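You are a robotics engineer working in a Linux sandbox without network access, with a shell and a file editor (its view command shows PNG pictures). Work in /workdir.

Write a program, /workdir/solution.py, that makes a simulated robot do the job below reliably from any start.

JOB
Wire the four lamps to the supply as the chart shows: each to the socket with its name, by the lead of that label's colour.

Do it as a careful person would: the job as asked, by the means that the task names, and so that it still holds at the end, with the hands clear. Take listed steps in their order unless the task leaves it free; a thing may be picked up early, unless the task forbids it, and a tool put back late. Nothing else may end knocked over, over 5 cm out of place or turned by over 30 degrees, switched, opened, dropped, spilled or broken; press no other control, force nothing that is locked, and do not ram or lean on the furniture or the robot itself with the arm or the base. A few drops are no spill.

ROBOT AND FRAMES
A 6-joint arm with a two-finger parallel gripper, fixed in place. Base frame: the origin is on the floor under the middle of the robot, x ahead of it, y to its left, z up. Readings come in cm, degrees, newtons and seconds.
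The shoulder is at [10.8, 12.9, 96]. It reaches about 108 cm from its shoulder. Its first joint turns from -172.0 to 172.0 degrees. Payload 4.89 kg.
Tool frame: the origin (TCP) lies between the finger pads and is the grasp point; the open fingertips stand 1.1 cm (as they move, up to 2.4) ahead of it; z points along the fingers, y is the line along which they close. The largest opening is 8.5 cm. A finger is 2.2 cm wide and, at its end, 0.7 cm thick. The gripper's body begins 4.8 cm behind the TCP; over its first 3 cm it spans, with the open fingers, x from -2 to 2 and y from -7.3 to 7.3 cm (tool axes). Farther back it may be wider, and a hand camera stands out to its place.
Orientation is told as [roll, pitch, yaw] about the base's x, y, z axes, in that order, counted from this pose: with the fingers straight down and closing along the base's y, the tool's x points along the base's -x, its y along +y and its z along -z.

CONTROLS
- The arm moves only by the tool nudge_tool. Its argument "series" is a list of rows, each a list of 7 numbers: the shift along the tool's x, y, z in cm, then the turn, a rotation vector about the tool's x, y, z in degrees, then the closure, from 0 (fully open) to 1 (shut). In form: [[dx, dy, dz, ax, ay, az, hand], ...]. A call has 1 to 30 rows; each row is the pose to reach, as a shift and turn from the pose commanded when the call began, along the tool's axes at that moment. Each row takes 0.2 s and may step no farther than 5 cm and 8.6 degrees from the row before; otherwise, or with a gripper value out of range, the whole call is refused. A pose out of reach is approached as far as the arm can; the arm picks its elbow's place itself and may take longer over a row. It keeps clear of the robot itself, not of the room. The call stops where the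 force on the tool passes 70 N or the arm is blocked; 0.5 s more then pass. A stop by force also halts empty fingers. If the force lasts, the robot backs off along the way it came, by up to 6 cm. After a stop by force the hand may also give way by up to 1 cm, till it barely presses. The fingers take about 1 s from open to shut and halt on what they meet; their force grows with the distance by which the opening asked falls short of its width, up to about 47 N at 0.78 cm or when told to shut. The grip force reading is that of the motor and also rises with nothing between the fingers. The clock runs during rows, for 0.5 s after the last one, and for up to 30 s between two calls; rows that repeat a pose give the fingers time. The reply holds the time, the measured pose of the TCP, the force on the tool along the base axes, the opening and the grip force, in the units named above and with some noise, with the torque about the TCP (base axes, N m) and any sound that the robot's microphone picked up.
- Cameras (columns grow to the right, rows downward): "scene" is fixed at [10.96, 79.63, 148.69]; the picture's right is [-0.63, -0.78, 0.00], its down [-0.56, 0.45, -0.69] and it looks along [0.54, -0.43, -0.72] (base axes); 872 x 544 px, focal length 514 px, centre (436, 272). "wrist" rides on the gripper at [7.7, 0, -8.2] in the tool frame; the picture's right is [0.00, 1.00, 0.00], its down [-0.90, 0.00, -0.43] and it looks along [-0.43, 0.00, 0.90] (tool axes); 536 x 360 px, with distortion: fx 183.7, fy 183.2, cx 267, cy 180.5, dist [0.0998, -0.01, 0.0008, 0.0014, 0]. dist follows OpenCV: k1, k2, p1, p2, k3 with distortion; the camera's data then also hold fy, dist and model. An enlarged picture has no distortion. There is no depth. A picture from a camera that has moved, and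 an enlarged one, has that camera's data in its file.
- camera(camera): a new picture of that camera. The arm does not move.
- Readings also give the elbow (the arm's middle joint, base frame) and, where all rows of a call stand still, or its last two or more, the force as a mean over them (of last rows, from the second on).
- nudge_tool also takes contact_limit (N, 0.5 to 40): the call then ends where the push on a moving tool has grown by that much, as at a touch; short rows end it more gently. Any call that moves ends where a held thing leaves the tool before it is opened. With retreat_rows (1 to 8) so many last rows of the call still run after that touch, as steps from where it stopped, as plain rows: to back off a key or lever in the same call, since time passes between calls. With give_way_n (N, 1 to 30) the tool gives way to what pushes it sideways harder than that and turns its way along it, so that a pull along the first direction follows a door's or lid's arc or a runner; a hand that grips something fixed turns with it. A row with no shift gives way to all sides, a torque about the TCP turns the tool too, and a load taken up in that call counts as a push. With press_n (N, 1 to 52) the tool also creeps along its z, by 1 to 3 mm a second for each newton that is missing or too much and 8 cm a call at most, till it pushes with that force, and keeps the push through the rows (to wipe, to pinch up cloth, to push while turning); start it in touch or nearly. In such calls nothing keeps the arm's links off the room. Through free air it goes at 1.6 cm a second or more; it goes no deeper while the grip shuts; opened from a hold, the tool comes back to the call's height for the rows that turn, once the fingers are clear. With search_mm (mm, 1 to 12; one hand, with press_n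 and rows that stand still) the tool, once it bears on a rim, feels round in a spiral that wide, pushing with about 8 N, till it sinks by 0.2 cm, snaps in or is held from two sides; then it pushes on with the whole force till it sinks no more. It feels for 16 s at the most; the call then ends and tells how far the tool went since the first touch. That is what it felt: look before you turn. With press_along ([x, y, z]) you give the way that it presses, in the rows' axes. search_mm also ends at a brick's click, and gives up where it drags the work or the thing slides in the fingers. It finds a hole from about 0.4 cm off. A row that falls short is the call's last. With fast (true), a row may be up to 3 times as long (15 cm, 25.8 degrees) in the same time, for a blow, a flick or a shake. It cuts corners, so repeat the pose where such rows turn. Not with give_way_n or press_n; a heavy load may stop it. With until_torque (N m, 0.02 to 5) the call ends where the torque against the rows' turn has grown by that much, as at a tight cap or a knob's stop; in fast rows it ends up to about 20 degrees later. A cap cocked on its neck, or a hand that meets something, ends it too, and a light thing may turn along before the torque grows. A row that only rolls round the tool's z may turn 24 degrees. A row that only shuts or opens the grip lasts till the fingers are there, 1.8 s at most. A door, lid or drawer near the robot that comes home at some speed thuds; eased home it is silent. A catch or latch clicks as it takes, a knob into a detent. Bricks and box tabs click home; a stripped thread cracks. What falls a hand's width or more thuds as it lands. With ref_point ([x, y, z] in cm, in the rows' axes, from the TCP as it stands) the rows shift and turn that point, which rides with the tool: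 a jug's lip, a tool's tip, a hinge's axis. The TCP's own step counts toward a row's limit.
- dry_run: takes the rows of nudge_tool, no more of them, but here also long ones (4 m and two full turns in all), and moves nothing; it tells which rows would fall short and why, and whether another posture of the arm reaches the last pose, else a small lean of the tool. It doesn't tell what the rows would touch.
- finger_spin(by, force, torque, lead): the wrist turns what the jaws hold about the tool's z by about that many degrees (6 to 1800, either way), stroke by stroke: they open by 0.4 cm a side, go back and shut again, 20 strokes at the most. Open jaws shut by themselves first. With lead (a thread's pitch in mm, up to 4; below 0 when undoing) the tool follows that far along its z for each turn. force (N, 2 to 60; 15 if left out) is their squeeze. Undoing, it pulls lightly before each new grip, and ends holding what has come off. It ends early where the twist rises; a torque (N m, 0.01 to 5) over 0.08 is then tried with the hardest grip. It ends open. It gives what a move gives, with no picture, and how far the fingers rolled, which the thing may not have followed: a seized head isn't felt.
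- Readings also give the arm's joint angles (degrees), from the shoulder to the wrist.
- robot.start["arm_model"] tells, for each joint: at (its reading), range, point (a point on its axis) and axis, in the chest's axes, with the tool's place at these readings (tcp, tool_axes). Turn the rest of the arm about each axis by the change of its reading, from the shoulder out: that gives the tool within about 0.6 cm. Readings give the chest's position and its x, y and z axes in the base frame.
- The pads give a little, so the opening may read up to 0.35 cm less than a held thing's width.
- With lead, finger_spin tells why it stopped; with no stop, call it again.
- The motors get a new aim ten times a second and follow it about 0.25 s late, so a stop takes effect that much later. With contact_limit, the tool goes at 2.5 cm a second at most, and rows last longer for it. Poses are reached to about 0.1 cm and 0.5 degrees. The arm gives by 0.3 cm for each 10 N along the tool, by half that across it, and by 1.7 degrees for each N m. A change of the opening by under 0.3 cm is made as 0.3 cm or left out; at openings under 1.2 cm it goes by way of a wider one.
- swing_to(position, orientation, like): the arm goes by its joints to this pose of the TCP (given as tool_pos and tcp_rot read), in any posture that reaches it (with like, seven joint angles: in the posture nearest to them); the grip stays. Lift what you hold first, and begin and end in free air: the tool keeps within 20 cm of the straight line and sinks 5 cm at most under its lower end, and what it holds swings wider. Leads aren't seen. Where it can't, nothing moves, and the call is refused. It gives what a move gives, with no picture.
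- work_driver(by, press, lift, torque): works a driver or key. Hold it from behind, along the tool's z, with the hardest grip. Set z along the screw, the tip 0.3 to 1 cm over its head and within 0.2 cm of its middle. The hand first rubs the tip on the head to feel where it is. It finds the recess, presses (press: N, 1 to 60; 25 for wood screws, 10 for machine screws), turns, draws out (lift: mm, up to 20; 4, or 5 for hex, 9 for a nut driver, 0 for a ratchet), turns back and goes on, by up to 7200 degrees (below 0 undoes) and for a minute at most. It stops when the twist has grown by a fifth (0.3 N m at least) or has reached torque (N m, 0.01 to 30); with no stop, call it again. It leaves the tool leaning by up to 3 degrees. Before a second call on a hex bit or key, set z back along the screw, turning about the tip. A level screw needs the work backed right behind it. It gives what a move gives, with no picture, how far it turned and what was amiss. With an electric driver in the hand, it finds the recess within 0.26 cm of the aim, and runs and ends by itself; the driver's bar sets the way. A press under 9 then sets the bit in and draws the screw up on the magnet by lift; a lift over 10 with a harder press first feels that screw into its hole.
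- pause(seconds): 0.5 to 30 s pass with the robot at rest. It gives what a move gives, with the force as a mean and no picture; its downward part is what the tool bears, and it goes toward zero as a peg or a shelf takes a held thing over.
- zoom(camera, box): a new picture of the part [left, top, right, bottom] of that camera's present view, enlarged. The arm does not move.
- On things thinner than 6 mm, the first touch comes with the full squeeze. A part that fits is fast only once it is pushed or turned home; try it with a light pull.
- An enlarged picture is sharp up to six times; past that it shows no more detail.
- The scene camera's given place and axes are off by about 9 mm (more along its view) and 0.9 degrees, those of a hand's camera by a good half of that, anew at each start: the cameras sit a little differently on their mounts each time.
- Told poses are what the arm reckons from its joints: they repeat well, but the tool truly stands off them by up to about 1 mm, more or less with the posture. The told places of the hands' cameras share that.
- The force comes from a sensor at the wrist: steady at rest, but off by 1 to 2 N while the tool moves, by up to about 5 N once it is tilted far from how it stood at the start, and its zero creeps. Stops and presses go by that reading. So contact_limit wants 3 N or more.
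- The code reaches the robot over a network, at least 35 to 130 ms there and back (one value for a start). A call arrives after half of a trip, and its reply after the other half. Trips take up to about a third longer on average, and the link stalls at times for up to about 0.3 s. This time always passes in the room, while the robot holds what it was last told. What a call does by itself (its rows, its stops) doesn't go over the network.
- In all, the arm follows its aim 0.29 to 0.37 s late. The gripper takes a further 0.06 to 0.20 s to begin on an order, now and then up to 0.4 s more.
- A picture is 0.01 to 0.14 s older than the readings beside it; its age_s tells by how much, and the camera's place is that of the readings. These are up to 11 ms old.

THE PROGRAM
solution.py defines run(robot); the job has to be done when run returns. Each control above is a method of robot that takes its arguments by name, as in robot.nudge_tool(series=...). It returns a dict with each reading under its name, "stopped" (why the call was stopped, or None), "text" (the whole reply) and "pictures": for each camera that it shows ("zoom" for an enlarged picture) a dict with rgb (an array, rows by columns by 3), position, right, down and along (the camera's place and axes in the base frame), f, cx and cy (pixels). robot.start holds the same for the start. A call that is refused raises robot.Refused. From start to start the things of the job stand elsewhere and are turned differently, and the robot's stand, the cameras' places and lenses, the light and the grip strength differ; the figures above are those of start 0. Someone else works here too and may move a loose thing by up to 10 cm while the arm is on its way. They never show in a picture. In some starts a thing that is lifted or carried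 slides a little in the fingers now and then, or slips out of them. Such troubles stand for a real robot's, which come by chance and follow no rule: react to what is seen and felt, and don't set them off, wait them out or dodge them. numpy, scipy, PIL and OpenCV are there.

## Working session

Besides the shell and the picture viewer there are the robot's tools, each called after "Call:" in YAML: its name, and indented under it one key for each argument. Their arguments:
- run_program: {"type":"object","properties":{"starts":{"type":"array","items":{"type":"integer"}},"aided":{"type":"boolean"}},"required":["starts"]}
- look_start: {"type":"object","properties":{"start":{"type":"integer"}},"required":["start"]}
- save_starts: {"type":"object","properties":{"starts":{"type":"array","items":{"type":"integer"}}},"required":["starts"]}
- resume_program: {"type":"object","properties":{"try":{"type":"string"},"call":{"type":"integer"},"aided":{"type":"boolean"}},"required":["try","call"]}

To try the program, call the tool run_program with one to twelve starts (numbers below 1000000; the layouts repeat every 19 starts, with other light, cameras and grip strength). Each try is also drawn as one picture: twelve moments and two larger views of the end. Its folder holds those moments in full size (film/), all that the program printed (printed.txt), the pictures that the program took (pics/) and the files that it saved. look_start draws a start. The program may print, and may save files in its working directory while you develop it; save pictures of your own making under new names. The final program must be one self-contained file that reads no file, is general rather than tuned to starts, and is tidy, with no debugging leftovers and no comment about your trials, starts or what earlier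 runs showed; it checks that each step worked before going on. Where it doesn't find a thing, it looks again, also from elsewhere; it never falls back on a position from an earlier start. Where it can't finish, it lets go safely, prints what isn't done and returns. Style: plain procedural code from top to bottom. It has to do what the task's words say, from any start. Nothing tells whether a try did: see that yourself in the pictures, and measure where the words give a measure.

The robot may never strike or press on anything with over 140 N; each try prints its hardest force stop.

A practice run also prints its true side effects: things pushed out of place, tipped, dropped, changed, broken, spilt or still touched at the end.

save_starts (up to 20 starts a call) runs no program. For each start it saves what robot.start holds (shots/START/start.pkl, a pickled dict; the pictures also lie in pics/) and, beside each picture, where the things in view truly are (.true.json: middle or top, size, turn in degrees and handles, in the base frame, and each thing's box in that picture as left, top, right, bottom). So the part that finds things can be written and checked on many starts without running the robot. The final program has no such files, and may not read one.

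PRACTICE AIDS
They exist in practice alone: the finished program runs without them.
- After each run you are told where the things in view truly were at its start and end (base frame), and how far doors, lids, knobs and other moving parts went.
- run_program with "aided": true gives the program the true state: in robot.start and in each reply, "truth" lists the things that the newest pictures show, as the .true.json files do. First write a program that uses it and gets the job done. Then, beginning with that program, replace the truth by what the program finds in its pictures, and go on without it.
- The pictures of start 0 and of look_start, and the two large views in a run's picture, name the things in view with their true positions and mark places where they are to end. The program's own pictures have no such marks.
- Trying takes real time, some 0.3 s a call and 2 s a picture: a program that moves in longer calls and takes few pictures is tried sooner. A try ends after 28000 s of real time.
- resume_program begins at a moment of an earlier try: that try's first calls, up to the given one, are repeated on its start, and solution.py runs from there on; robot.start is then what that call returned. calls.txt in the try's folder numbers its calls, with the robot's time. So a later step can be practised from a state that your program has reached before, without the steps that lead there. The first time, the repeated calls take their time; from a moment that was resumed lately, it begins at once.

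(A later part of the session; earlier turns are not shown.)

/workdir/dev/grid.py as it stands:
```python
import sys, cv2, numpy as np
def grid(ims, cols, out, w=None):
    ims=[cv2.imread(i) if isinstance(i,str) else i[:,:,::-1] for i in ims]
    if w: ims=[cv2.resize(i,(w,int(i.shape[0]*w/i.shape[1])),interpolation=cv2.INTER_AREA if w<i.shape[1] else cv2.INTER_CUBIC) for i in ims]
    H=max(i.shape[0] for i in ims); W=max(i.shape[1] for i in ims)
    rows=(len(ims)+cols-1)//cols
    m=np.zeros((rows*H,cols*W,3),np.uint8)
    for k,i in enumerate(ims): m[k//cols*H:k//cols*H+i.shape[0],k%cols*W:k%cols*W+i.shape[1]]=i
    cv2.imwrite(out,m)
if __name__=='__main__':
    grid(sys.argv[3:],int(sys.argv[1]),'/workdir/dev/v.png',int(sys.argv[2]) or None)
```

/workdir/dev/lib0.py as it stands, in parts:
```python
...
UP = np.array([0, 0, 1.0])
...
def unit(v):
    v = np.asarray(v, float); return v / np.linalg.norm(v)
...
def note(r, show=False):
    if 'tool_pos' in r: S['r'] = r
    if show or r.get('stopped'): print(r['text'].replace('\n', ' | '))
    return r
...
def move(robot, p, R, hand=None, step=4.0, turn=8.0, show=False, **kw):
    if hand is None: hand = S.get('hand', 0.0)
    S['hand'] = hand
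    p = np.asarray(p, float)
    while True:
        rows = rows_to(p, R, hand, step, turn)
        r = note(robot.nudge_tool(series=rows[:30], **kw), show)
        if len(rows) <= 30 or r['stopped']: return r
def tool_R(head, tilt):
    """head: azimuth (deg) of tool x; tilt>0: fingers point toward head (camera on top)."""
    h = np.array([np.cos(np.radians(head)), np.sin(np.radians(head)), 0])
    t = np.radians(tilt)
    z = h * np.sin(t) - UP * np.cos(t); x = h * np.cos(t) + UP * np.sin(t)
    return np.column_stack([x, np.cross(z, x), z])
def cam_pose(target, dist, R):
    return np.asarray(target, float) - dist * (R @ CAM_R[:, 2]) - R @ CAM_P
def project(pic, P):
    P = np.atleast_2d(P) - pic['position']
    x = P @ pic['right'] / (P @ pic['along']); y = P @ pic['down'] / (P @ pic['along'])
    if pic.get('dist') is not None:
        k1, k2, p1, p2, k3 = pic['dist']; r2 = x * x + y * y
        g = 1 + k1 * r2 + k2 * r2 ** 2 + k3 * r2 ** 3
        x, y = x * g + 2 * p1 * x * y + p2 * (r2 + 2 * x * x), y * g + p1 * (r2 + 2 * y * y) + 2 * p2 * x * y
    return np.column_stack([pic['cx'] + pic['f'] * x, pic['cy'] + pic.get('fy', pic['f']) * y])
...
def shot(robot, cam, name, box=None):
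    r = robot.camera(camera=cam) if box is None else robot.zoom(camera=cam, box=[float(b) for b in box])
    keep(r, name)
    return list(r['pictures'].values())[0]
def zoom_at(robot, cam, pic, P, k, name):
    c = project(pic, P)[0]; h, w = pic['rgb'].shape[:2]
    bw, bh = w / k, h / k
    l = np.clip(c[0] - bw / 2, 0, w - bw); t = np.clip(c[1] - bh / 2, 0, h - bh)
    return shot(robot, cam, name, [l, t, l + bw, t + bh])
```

View /workdir/dev/v.png

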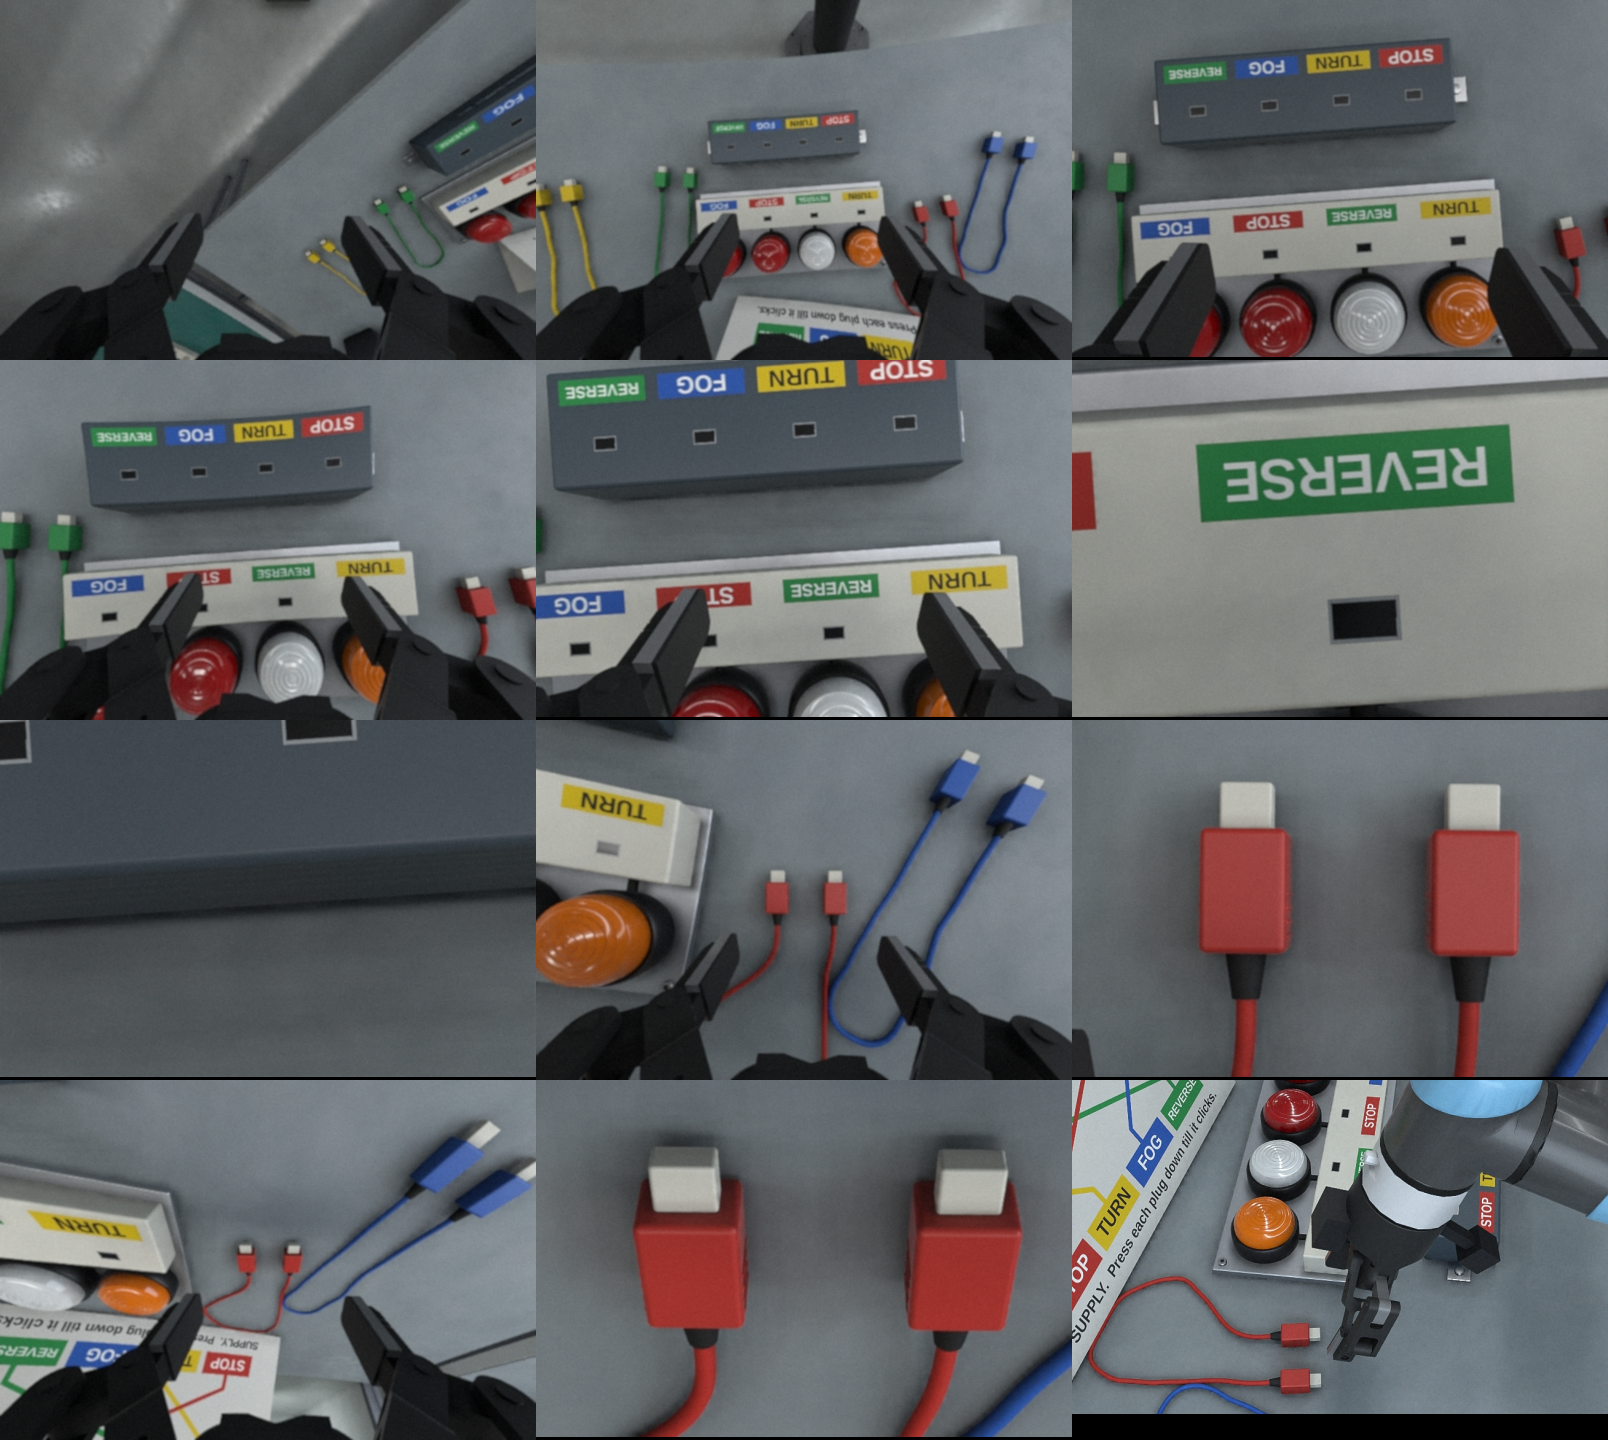

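```bash
cd /workdir; for f in 006_wrist 007_zoom 008_zoom 009_zoom 014_zoom 019_zoom; do cat runs/003_start0/pics/$f.json; echo; done; python3 -c "
import pickle
r=pickle.load(open('runs/003_start0/k008_plug4.pkl','rb'))
print(r.keys()); print(r['text']); print(r['truth'])
"
cat > dev/e2.py <<'E'
def run(robot):
    note(robot.start)
    c = np.array([60, 37, 77.5])
    for head, tilt, d in [(-140, 25.5, 32), (-140, -5, 27), (-95, 5, 26), (-50, 10, 26), (-185, 5, 26), (-230, 10, 26), (-140, 45, 26), (-140, 10, 20)]:
        R = tool_R(head, tilt)
        p = cam_pose(c, d, R)
        if head == -185: move(robot, cam_pose(c, d, tool_R(-120, tilt)), tool_R(-120, tilt), 0.0)
        r = move(robot, p, R, 0.0)
        print(head, tilt, r['joint angles'], r['tool_pos'], p)
        pic = shot(robot, 'wrist', 'over')
        z = zoom_at(robot, 'wrist', pic, c, 2.2, 'z')
        z = zoom_at(robot, 'wrist', pic, c + [-3, -3.5, 0], 3, 'z')
    s = shot(robot, 'scene', 'scene')
E
cat dev/lib0.py dev/e2.py > solution.py
```

```text
{"position": [59.93, 36.07, 95.55], "right": [-0.6468, 0.7626, -0.0001], "down": [0.7626, 0.6468, 0.0016], "along": [0.0012, 0.001, -1.0], "f": 183.7, "cx": 267.0, "cy": 180.5, "fy": 183.2, "dist": [0.0998, -0.01, 0.0008, 0.0014, 0], "model": "radial", "age_s": 0.087}
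{"position": [59.92, 36.05, 95.57], "right": [-0.6468, 0.7626, -0.0001], "down": [0.7626, 0.6468, 0.0023], "along": [0.0019, 0.0014, -1.0], "f": 283.2, "cx": 270.0, "cy": 179.1, "age_s": 0.083}
{"position": [59.92, 36.04, 95.57], "right": [-0.6468, 0.7626, -0.0001], "down": [0.7626, 0.6468, 0.0025], "along": [0.002, 0.0016, -1.0], "f": 928.0, "cx": 200.8, "cy": -48.4, "age_s": 0.089}
{"position": [59.93, 36.04, 95.57], "right": [-0.6468, 0.7626, -0.0001], "down": [0.7626, 0.6468, 0.0027], "along": [0.0021, 0.0017, -1.0], "f": 921.2, "cx": 322.6, "cy": 354.6, "age_s": 0.075}
{"position": [49.03, 56.97, 90.75], "right": [-0.808, 0.5892, -0.0038], "down": [0.5892, 0.808, 0.0017], "along": [0.0041, -0.0008, -1.0], "f": 731.3, "cx": 276.0, "cy": 181.4, "age_s": 0.074}
{"position": [10.96, 79.63, 148.69], "right": [-0.628, -0.7782, 0.0], "down": [-0.5634, 0.4546, -0.6898], "along": [0.5368, -0.4332, -0.724], "f": 1543.0, "cx": 477.5, "cy": 114.7, "age_s": 0.09}
dict_keys(['stopped', 'text', '3.98 times; it has an f, cx and cy of its own', 'truth', 'pictures', 'state'])
3.98 times; it has an f, cx and cy of its own
[{'name': 'blue test lead', 'centre': [44.8, 64.2, 74.3], 'corners': [[51.4, 69.9, 74.2], [34.4, 61.3, 74.7], [36.6, 57.1, 74.7], [53.2, 66.1, 74.2]], 'top_z': 74.7}, {'name': 'blue plug', 'centre': [32.5, 60.3, 74.7], 'size': [1.8, 1.4, 4.6], 'yaw': -62.0, 'tilt': 90, 'foot_top_z': [74.0, 75.4]}, {'name': 'blue plug', 'centre': [34.8, 56.1, 74.7], 'size': [1.8, 1.4, 4.6], 'yaw': -62.0, 'tilt': 90, 'foot_top_z': [74.0, 75.4]}, {'name': 'red test lead', 'centre': [58.2, 64.2, 74.3], 'corners': [[65.4, 65.4, 74.2], [60.3, 71.4, 74.2], [48.5, 59.9, 74.7], [52.4, 57.1, 74.7]], 'top_z': 74.7}, {'name': 'red plug', 'centre': [47.3, 58.2, 74.7], 'size': [1.8, 1.4, 4.6], 'yaw':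 -36.0, 'tilt': 90, 'foot_top_z': [74.0, 75.4]}, {'name': 'red plug', 'centre': [51.2, 55.4, 74.7], 'size': [1.8, 1.4, 4.6], 'yaw': -36.0, 'tilt': 90, 'foot_top_z': [74.0, 75.4]}, {'name': 'green test lead', 'centre': [85.2, 26.1, 74.3], 'corners': [[90.7, 32.7, 74.2], [75.4, 21.4, 74.7], [78.4, 17.7, 74.7], [93.4, 30.0, 74.2]], 'top_z': 74.7}, {'name': 'green plug', 'centre': [73.8, 20.1, 74.7], 'size': [1.8, 1.4, 4.6], 'yaw': -51.0, 'tilt': 90, 'foot_top_z': [74.0, 75.4]}, {'name': 'green plug', 'centre': [76.8, 16.3, 74.7], 'size': [1.8, 1.4, 4.6], 'yaw': -51.0, 'tilt': 90, 'foot_top_z': [74.0, 75.4]}, {'name': 'yellow test lead', 'centre': [97.7, 15.3, 74.3], 'corners': [[104.4, 20.7, 74.2], [101.2, 23.3, 74.2], [89.2, 8.7, 74.7], [92.8, 5.7, 74.7]], 'top_z': 74.7}, {'name': 'yellow plug', 'centre': [87.8, 7.1, 74.7], 'size': [1.8, 1.4, 4.6], 'yaw': -40.0, 'tilt': 90, 'foot_top_z': [74.0, 75.4]}, {'name': 'yellow plug', 'centre': [91.5, 4.1, 74.7], 'size': [1.8, 1.4, 4.6], 'yaw': -40.0, 'tilt': 90, 'foot_top_z': [74.0, 75.4]}, {'name': 'wiring chart', 'centre': [79.4, 63.1, 87.3], 'size': [42.0, 19.3, 26.5], 'yaw': -54.0, 'tilt': 0, 'foot_top_z': [74.0, 100.5]}]
```

Call:
run_program:
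  starts: [0]

```text
start 0: the program ran to its end; ended at 25 s after 34 calls; force stops 0; side effects: none; picture: runs/004_start0/film.png
truly, at the start (base frame, cm): blue test lead middle [44.8, 64.2, 74.3]; blue plug middle [32.5, 60.3, 74.7], turned -62.0 degrees; blue plug middle [34.8, 56.1, 74.7], turned -62.0 degrees; red test lead middle [58.2, 64.2, 74.3]; red plug middle [47.3, 58.2, 74.7], turned -36.0 degrees; red plug middle [51.2, 55.4, 74.7], turned -36.0 degrees; green test lead middle [85.2, 26.1, 74.3]; green plug middle [73.8, 20.1, 74.7], turned -51.0 degrees; green plug middle [76.8, 16.3, 74.7], turned -51.0 degrees; yellow test lead middle [97.7, 15.3, 74.3]; yellow plug middle [87.8, 7.1, 74.7], turned -40.0 degrees; yellow plug middle [91.5, 4.1, 74.7], turned -40.0 degrees
truly, at the end (base frame, cm): blue test lead middle [44.8, 64.2, 74.3]; blue plug middle [32.5, 60.3, 74.7], turned -62.0 degrees; blue plug middle [34.8, 56.1, 74.7], turned -62.0 degrees; red test lead middle [58.2, 64.2, 74.3]; red plug middle [47.3, 58.2, 74.7], turned -36.0 degrees; red plug middle [51.2, 55.4, 74.7], turned -36.0 degrees; green test lead middle [85.2, 26.1, 74.3]; green plug middle [73.8, 20.1, 74.7], turned -51.0 degrees; green plug middle [76.8, 16.3, 74.7], turned -51.0 degrees; yellow test lead middle [97.7, 15.3, 74.3]; yellow plug middle [87.8, 7.1, 74.7], turned -40.0 degrees; yellow plug middle [91.5, 4.1, 74.7], turned -40.0 degrees; wiring chart middle [79.4, 63.1, 87.3], turned -54.0 degrees
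-140 25.5 [25.6, 44.5, 0.0, 47.7, 67.5, 96.3, -12.9] [62.62, 39.1, 98.81] [62.59813334 39.18009273 98.78360537]
-140 -5 [20.2, 17.5, 0.0, 103.1, 125.3, 88.0, -20.0] [55.97, 33.58, 93.28] [55.91049303 33.56849621 93.25407048]
-95 5 [22.7, 25.9, 0.0, 89.4, 113.1, 94.7, -62.1] [59.78, 34.87, 93.0] [59.81081309 34.83758375 93.0053896 ]
-50 10 [25.5, 26.4, 0.0, 90.1, 118.7, 99.6, -104.6] [60.5, 36.41, 93.11] [60.52132165 36.37871306 93.13557382]
-185 5 [22.6, 25.7, 0.0, 89.1, 110.3, 87.6, 27.4] [57.75, 37.18, 92.97] [57.83758375 37.18918691 93.0053896 ]
-230 10 [19.7, 26.5, 0.0, 88.3, 111.4, 80.5, 69.6] [59.53, 37.71, 93.21] [59.47867835 37.62128694 93.13557382]
-140 45 [25.6, 75.0, 0.0, 1.7, 36.6, 93.5, 1.7] [65.14, 41.57, 91.08] [66.36110878 42.33760403 90.77310139]
-140 10 [23.8, 35.0, 0.0, 82.2, 107.7, 92.7, -16.1] [60.65, 37.49, 87.36] [60.61089032 37.51259785 87.35524573]
```

```bash
cd /workdir; python3 dev/grid.py 4 440 $(ls runs/004_start0/pics/*zoom.png)
```

```text
(no output)
```

View /workdir/dev/v.png

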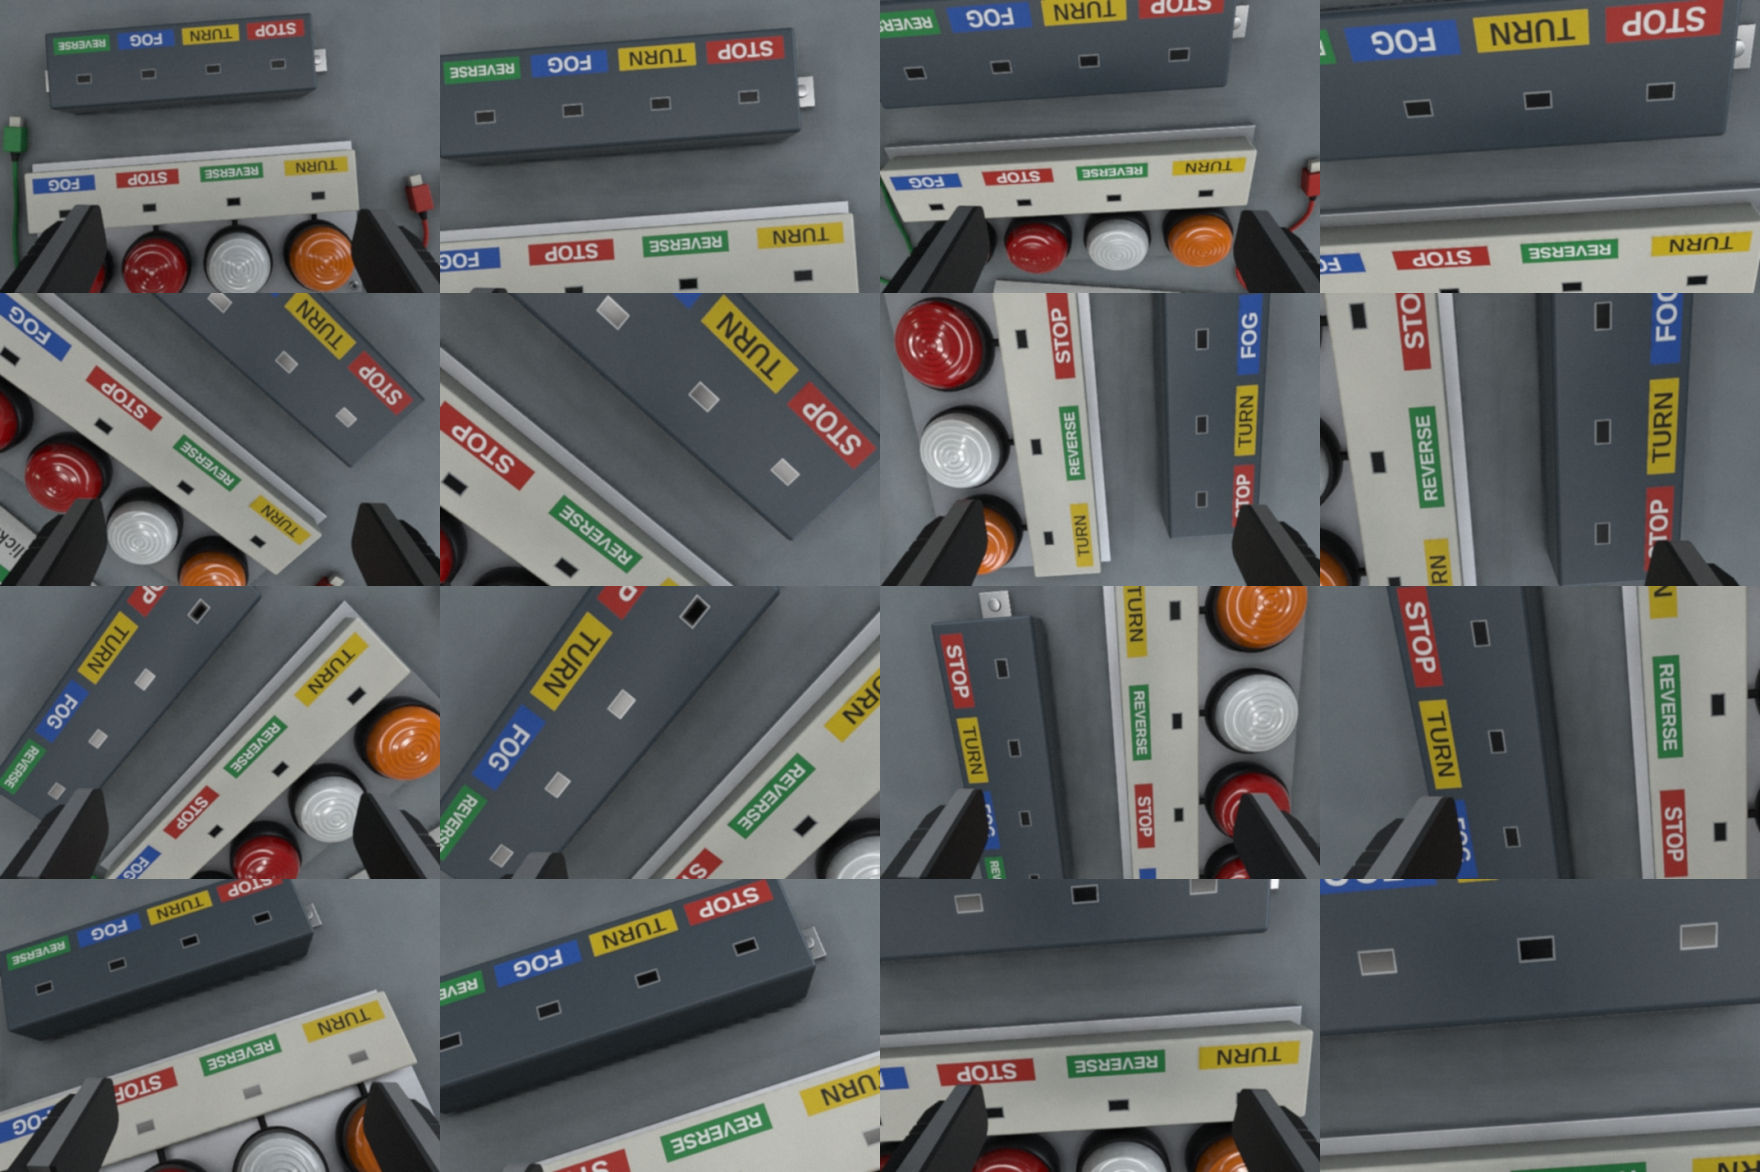

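```bash
cd /workdir; cat > dev/cal1.py <<'E'
import sys, glob; sys.path.insert(0,'dev')
from lib0 import *
from scipy.optimize import least_squares
from scipy.ndimage import map_coordinates
HUES={'red':0,'yellow':25,'green':72,'blue':110}
def masks(rgb):
    hsv=cv2.cvtColor(cv2.GaussianBlur(rgb,(0,0),0.7),cv2.COLOR_RGB2HSV).astype(int)
    out={}
    for c,h in HUES.items():
        d=np.abs((hsv[...,0]-h+90)%180-90)
        out[c]=((d<(7 if c in('red','yellow') else 15))&(hsv[...,1]>115)&(hsv[...,2]>50)).astype(np.uint8)
    return out
def quads(pic):
    rgb=pic['rgb']; out=[]
    for c,m in masks(rgb).items():
        m=cv2.morphologyEx(m,cv2.MORPH_CLOSE,np.ones((3,3)))
        for k in cv2.findContours(m,cv2.RETR_EXTERNAL,cv2.CHAIN_APPROX_NONE)[0]:
            h=cv2.convexHull(k)
            if cv2.contourArea(h)<300: continue
            q=cv2.approxPolyDP(h,0.03*cv2.arcLength(h,True),True)[:,0].astype(float)
            if len(q)!=4 or q.min()<4 or q[:,0].max()>rgb.shape[1]-5 or q[:,1].max()>rgb.shape[0]-5: continue
            if cv2.contourArea(q.astype(np.float32))<0.9*cv2.contourArea(h): continue
            ok=True
            for it in range(2):
                lines=[]
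                for i in range(4):
                    a,b=q[i],q[(i+1)%4]; t=unit(b-a); n=np.array([t[1],-t[0]])
                    if n@(a-q.mean(0))<0: n=-n
                    base=a+np.linspace(.15,.85,20)[:,None]*(b-a); s=np.arange(-2,3.01,.25)
                    P=base[:,None]+s[None,:,None]*n
                    v=np.stack([map_coordinates(rgb[...,j].astype(float),[P[...,1],P[...,0]],order=1) for j in range(3)],-1)
                    ch=v-v.mean(-1,keepdims=True); i0=np.median(ch[:,:2].mean(1),0); o0=np.median(ch[:,-2:].mean(1),0)
                    w=np.clip(((ch-o0)@(i0-o0))/((i0-o0)@(i0-o0)),-.2,1.2)
                    e=s[0]+np.trapezoid(w,s,axis=1)
                    L=cv2.fitLine((base+e[:,None]*n).astype(np.float32),cv2.DIST_HUBER,0,.01,.01)[:,0]
                    lines.append(np.cross([L[2],L[3],1],[L[2]+L[0],L[3]+L[1],1]))
                q=np.array([np.cross(lines[i-1],lines[i]) for i in range(4)]); q=q[:,:2]/q[:,2:]
            out.append((c,q))
    return out
def ray(pic,q):
    q=np.atleast_2d(q)
    return ((q[:,0]-pic['cx'])/pic['f'])[:,None]*pic['right']+((q[:,1]-pic['cy'])/pic['f'])[:,None]*pic['down']+pic['along']
def on_plane(pic,q,z):
    d=ray(pic,q); return pic['position']+d*((z-pic['position'][2])/d[:,2])[:,None]
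def fix(pic,x):
    A=np.column_stack([pic['right'],pic['down'],pic['along']]); B=A@Rot.from_rotvec(x[3:6]).as_matrix()
    return pic|{'position':pic['position']+A@x[:3],'right':B[:,0],'down':B[:,1],'along':B[:,2]}
if __name__=='__main__':
    pics=[pickle.load(open(f,'rb'))['pictures']['zoom'] for f in sorted(glob.glob('runs/004_start0/*_z.pkl'))]
    U=unit([0.59,-0.81,0]); V=np.cross(UP,U)
    obs=[]
    for i,p in enumerate(pics):
        for c,q in quads(p):
            P=on_plane(p,q,77.5); m=P.mean(0)
            u=(P-m)@U; v=(P-m)@V
            if abs(np.ptp(u)-4.8)>1 or np.ptp(v)>2.3: continue
            b=int((m-[60,37,0])@V>-2.5)
            order=np.argsort((u>0)*2+(v>0))
            obs.append((i,b,c,q[order],P[order]))
    keys=sorted(set((o[1],o[2]) for o in obs))
    X0=np.array([np.median([o[4] for o in obs if (o[1],o[2])==k],0) for k in keys])
    def res(x):
        X=x[6:].reshape(-1,4,3); fp=[fix(p,x) for p in pics]
        return np.concatenate([(project(fp[i],X[keys.index((b,c))])-q).ravel() for i,b,c,q,_ in obs])
    s=least_squares(res,np.r_[np.zeros(6),X0.ravel()],loss='soft_l1')
    r=res(s.x).reshape(-1,4,2)
    print(len(obs),'mount',s.x[:3],np.degrees(s.x[3:6]),'rms',r.std(),np.median(abs(r)))
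    for i in range(len(pics)): print(i,np.round(np.mean([r[k] for k,o in enumerate(obs) if o[0]==i] or [np.zeros((4,2))],(0,1)),2),end=' ')
    X=s.x[6:].reshape(-1,4,3); print()
    for k,P in zip(keys,X): print(k,np.round(P.mean(0),3),np.round([np.linalg.norm(P[2]-P[0]),np.linalg.norm(P[3]-P[1]),np.linalg.norm(P[1]-P[0]),np.linalg.norm(P[3]-P[2])],3))
    pickle.dump((s.x,keys,X),open('dev/cal0.pkl','wb'))
    ims=[]
    for b in (0,1):
        P=np.array([X[j].mean(0) for j,k in enumerate(keys) if k[0]==b]); m=P.mean(0); u=np.linalg.svd(P-m)[2][0]; u*=np.sign(u@U); u[2]=0; v=np.cross(UP,u)
        print(b,m,np.degrees(np.arctan2(u[1],u[0])),(P-m)@u,(P-m)@v)
        gu,gv=np.meshgrid(np.arange(-16,16,.02),np.arange(5.5,-2.5,-.02))
        G=m+gu[...,None]*u+gv[...,None]*v
        for j in ([0,1] if b==0 else [0,2]):
            fp=fix(pics[j],s.x); q=project(fp,G.reshape(-1,3)).reshape(*gu.shape,2).astype(np.float32)
            im=cv2.remap(fp['rgb'],q[...,0],q[...,1],cv2.INTER_CUBIC)
            for t in range(0,1600,50): cv2.line(im,(t,0),(t,8),(255,0,255),1)
            for t in range(25,400,50): cv2.line(im,(0,t),(8,t),(255,0,255),1)
            ims.append(im)
    cv2.imwrite('dev/v.png',np.vstack(ims)[:,:,::-1])
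E
python3 dev/cal1.py
```

```text
2 mount [-0.00029557 -0.00027283 -0.00016953] [ 0.00147041 -0.00094554 -0.00457672] rms 1.9982892856571345e-06 1.4814359730053184e-06
0 [0. 0.] 1 [0. 0.] 2 [0. 0.] 3 [0. 0.] 4 [0. 0.] 5 [0. 0.] 6 [0. 0.] 7 [0. 0.] 8 [-0. -0.] 9 [0. 0.] 10 [0. 0.] 11 [0. 0.] 12 [0. 0.] 13 [0. 0.] 14 [0. 0.] 15 [0. 0.] 
(1, 'blue') [71.373 29.415 77.5  ] [1.504 4.958 1.459 5.336]
(1, 'red') [66.421 34.063 77.5  ] [4.731 4.448 1.527 1.543]/workdir/dev/cal1.py:74: RuntimeWarning: Mean of empty slice.
  P=np.array([X[j].mean(0) for j,k in enumerate(keys) if k[0]==b]); m=P.mean(0); u=np.linalg.svd(P-m)[2][0]; u*=np.sign(u@U); u[2]=0; v=np.cross(UP,u)
numpy/_core/_methods.py:144: RuntimeWarning: invalid value encountered in scalar divide
  ret = ret.dtype.type(ret / rcount)
Traceback (most recent call last):
  File "/workdir/dev/cal1.py", line 74, in <module>
    P=np.array([X[j].mean(0) for j,k in enumerate(keys) if k[0]==b]); m=P.mean(0); u=np.linalg.svd(P-m)[2][0]; u*=np.sign(u@U); u[2]=0; v=np.cross(UP,u)
                                                                                     ~~~~~~~~~~~~~^^^^^
numpy.linalg.LinAlgError: 1-dimensional array given. Array must be at least two-dimensional
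```

View /workdir/dev/v.png

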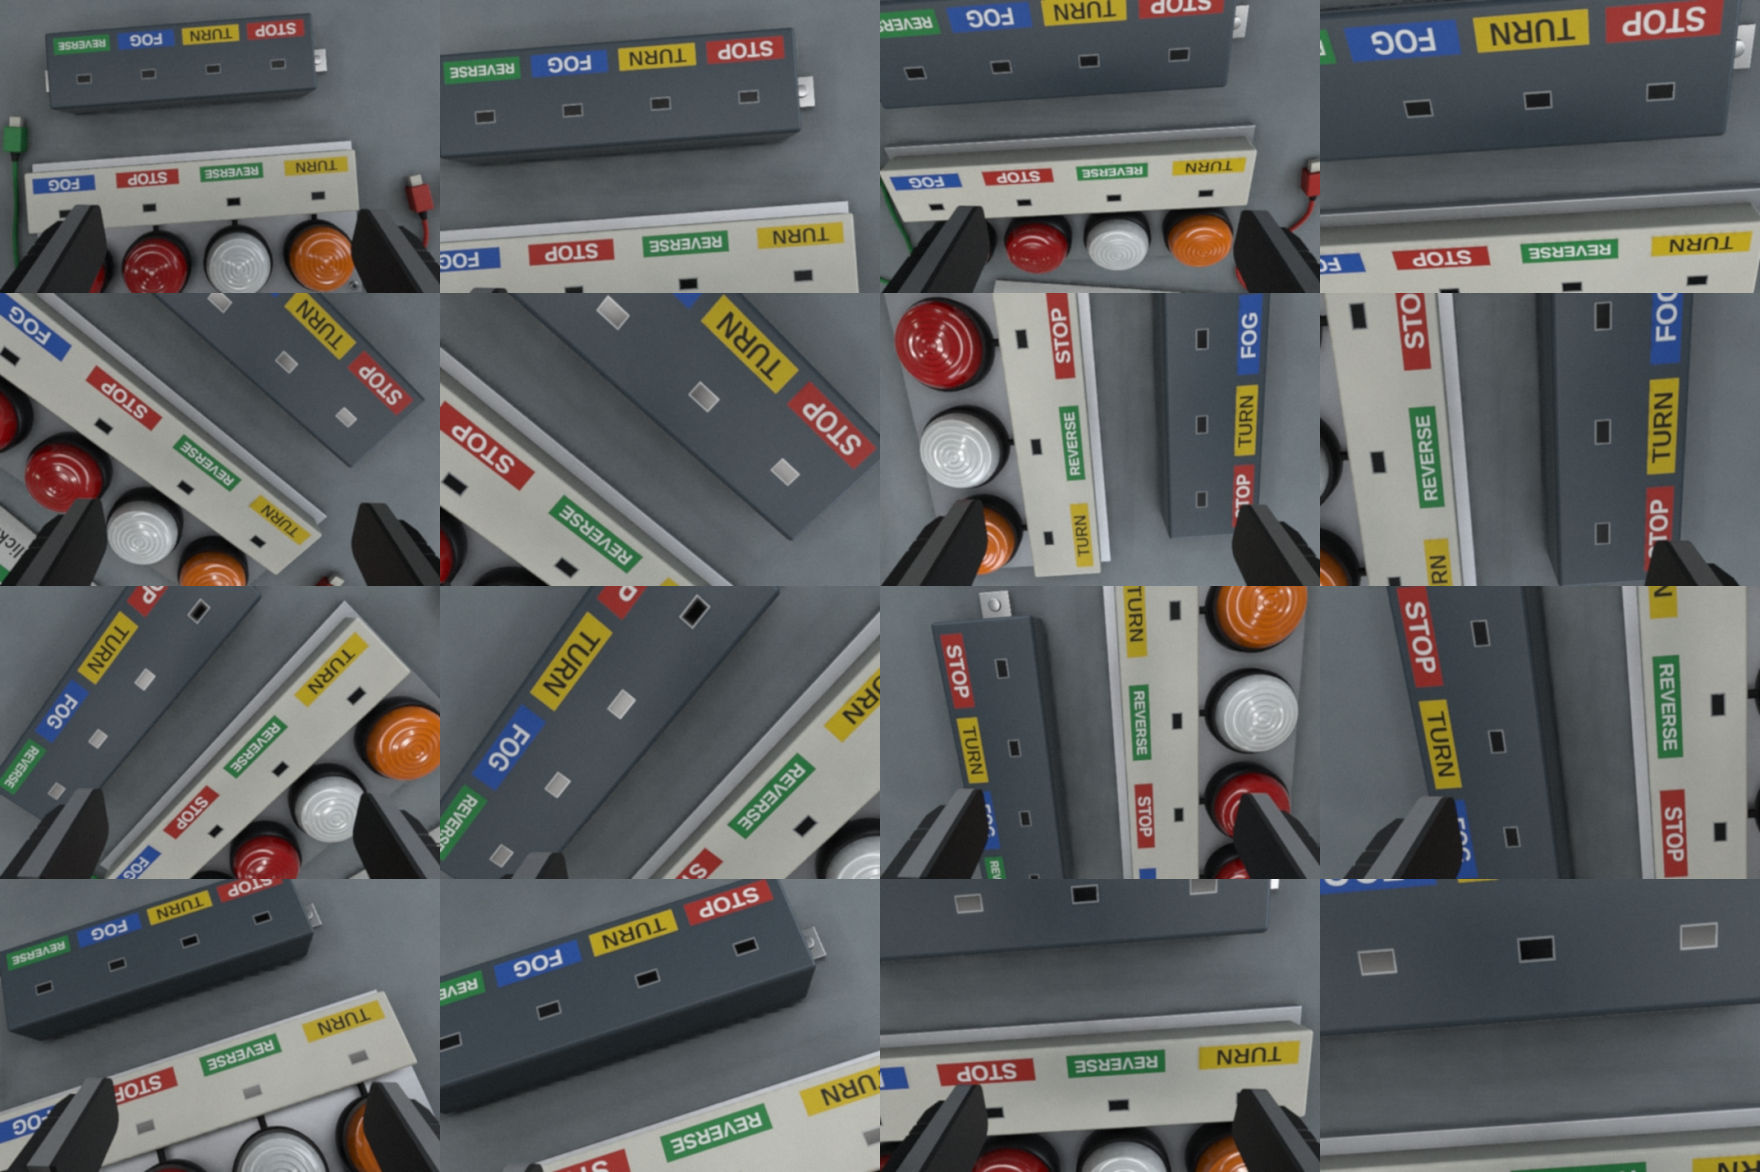

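```bash
cd /workdir; cat > dev/t.py <<'E'
import sys; sys.path.insert(0,'dev')
from cal1 import *
pics=[pickle.load(open(f,'rb'))['pictures']['zoom'] for f in sorted(glob.glob('runs/004_start0/*_z.pkl'))]
for p in pics[:3]:
    for c,q in quads(p):
        P=on_plane(p,q,77.5); print(c,np.round(P.mean(0),1),np.round(np.linalg.norm(P-np.roll(P,1,0),axis=1),2), np.round(np.degrees(np.arctan2(*(P[1]-P[0])[1::-1]))))
    print()
E
python3 dev/t.py
```

```text
red [68.3 32.  77.5] [2.8  2.44 0.78 1.45] -11.0

red [66.8 33.5 77.5] [5.98 1.51 5.97 1.5 ] 44.0
yellow [55.6 45.2 77.5] [6.04 1.5  6.02 1.48] 44.0
green [61.2 39.3 77.5] [5.97 1.46 5.96 1.45] 44.0
```

```bash
cd /workdir; cat > dev/t.py <<'E'
import sys; sys.path.insert(0,'dev')
from cal1 import *
from grid import grid
pics=[pickle.load(open(f,'rb'))['pictures']['zoom'] for f in sorted(glob.glob('runs/004_start0/*_z.pkl'))]
ims=[]
for p in pics[:2]:
    m=masks(p['rgb']); ims.append(p['rgb']); ims.append(np.dstack([m['red']|m['yellow'],m['green']|m['yellow'],m['blue']])*255)
    print(p['rgb'].dtype)
grid(ims,2,'dev/v.png')
E
python3 dev/t.py
```

```text
uint8
uint8
```

View /workdir/dev/v.png

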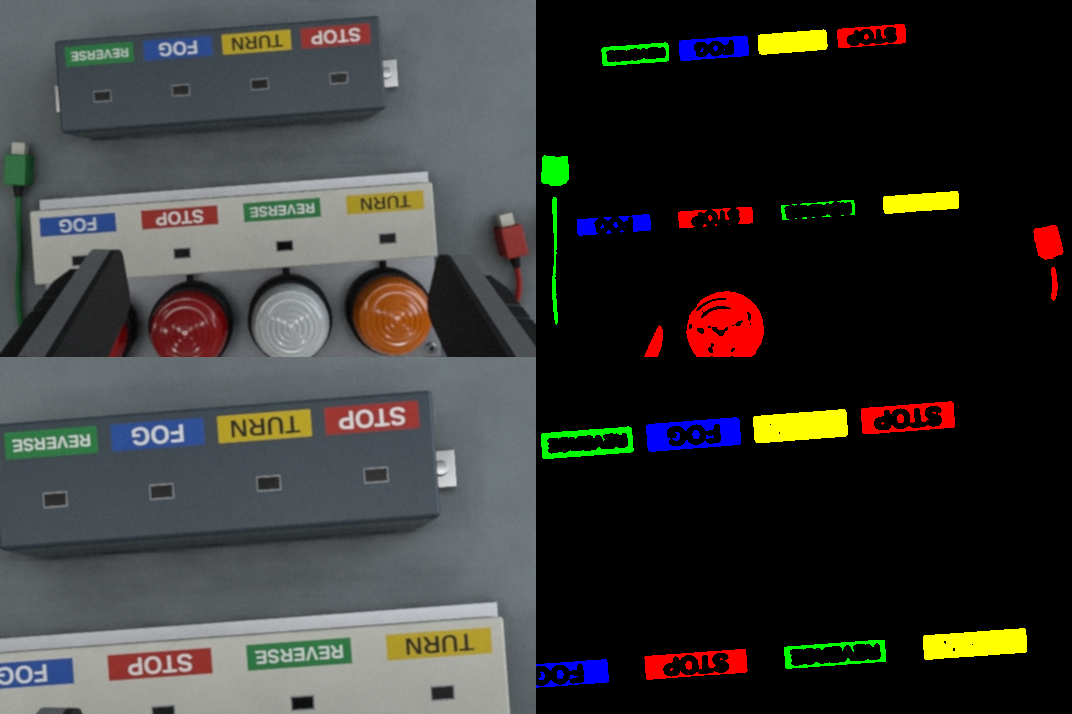

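```bash
cd /workdir; python3 - <<'E'
s=open('dev/cal1.py').read()
s=s.replace("q=cv2.approxPolyDP(h,0.03*cv2.arcLength(h,True),True)[:,0].astype(float)","q=cv2.approxPolyN(h.astype(np.float32),4).reshape(-1,2).astype(float)")
s=s.replace("if cv2.contourArea(q.astype(np.float32))<0.9*cv2.contourArea(h): continue","if cv2.contourArea(q.astype(np.float32))*0.93>cv2.contourArea(h): continue")
s=s.replace("U=unit([0.59,-0.81,0])","U=unit([0.695,-0.719,0])").replace("abs(np.ptp(u)-4.8)>1 or np.ptp(v)>2.3","np.ptp(u)<5.1 or abs(np.ptp(v)-1.6)>.4")
open('dev/cal1.py','w').write(s)
E
python3 dev/cal1.py
```

```text
56 mount [-0.23566343  0.22219133  0.14678864] [-0.00973595 -0.43343097 -0.91344003] rms 5.051050239271886 0.1767170355470995
0 [ 0.15 -0.01] 1 [0.07 0.04] 2 [-9.52  0.59] 3 [ 0.54 -0.27] 4 [0.26 0.14] 5 [0.09 0.14] 6 [-0.16  1.56] 7 [-0.53  2.59] 8 [-0.19  0.34] 9 [-0.24  0.24] 10 [0.01 0.12] 11 [-0.01 -0.14] 12 [-0.1   0.07] 13 [-0.38 -0.19] 14 [-0.2   0.02] 15 [0. 0.] 
(0, 'blue') [57.464 25.017 78.389] [5.273 5.285 1.55  1.552]
(0, 'green') [61.714 20.753 78.391] [5.255 5.26  1.526 1.535]
(0, 'red') [48.944 33.512 78.405] [5.261 5.262 1.627 1.539]
(0, 'yellow') [53.201 29.276 78.411] [5.265 5.269 1.547 1.549]
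(1, 'green') [61.638 39.135 77.576] [5.948 5.961 1.451 1.447]
(1, 'red') [67.33  33.453 77.602] [5.98  5.972 1.496 1.497]
(1, 'yellow') [55.96  44.804 77.582] [5.992 5.984 1.485 1.484]
0 [55.33089998 27.13938074 78.39906513] -44.976837579443824 [ 3.0094754   9.02924553 -9.02200634 -3.0167146 ] [ 0.00646597 -0.00646877 -0.00648717  0.00648997]
1 [61.64270998 39.13049044 77.5863467 ] -44.953501971408855 [-6.57446698e-03  8.03664587e+00 -8.03007141e+00] [-0.00064464  0.00032193  0.00032272]
```

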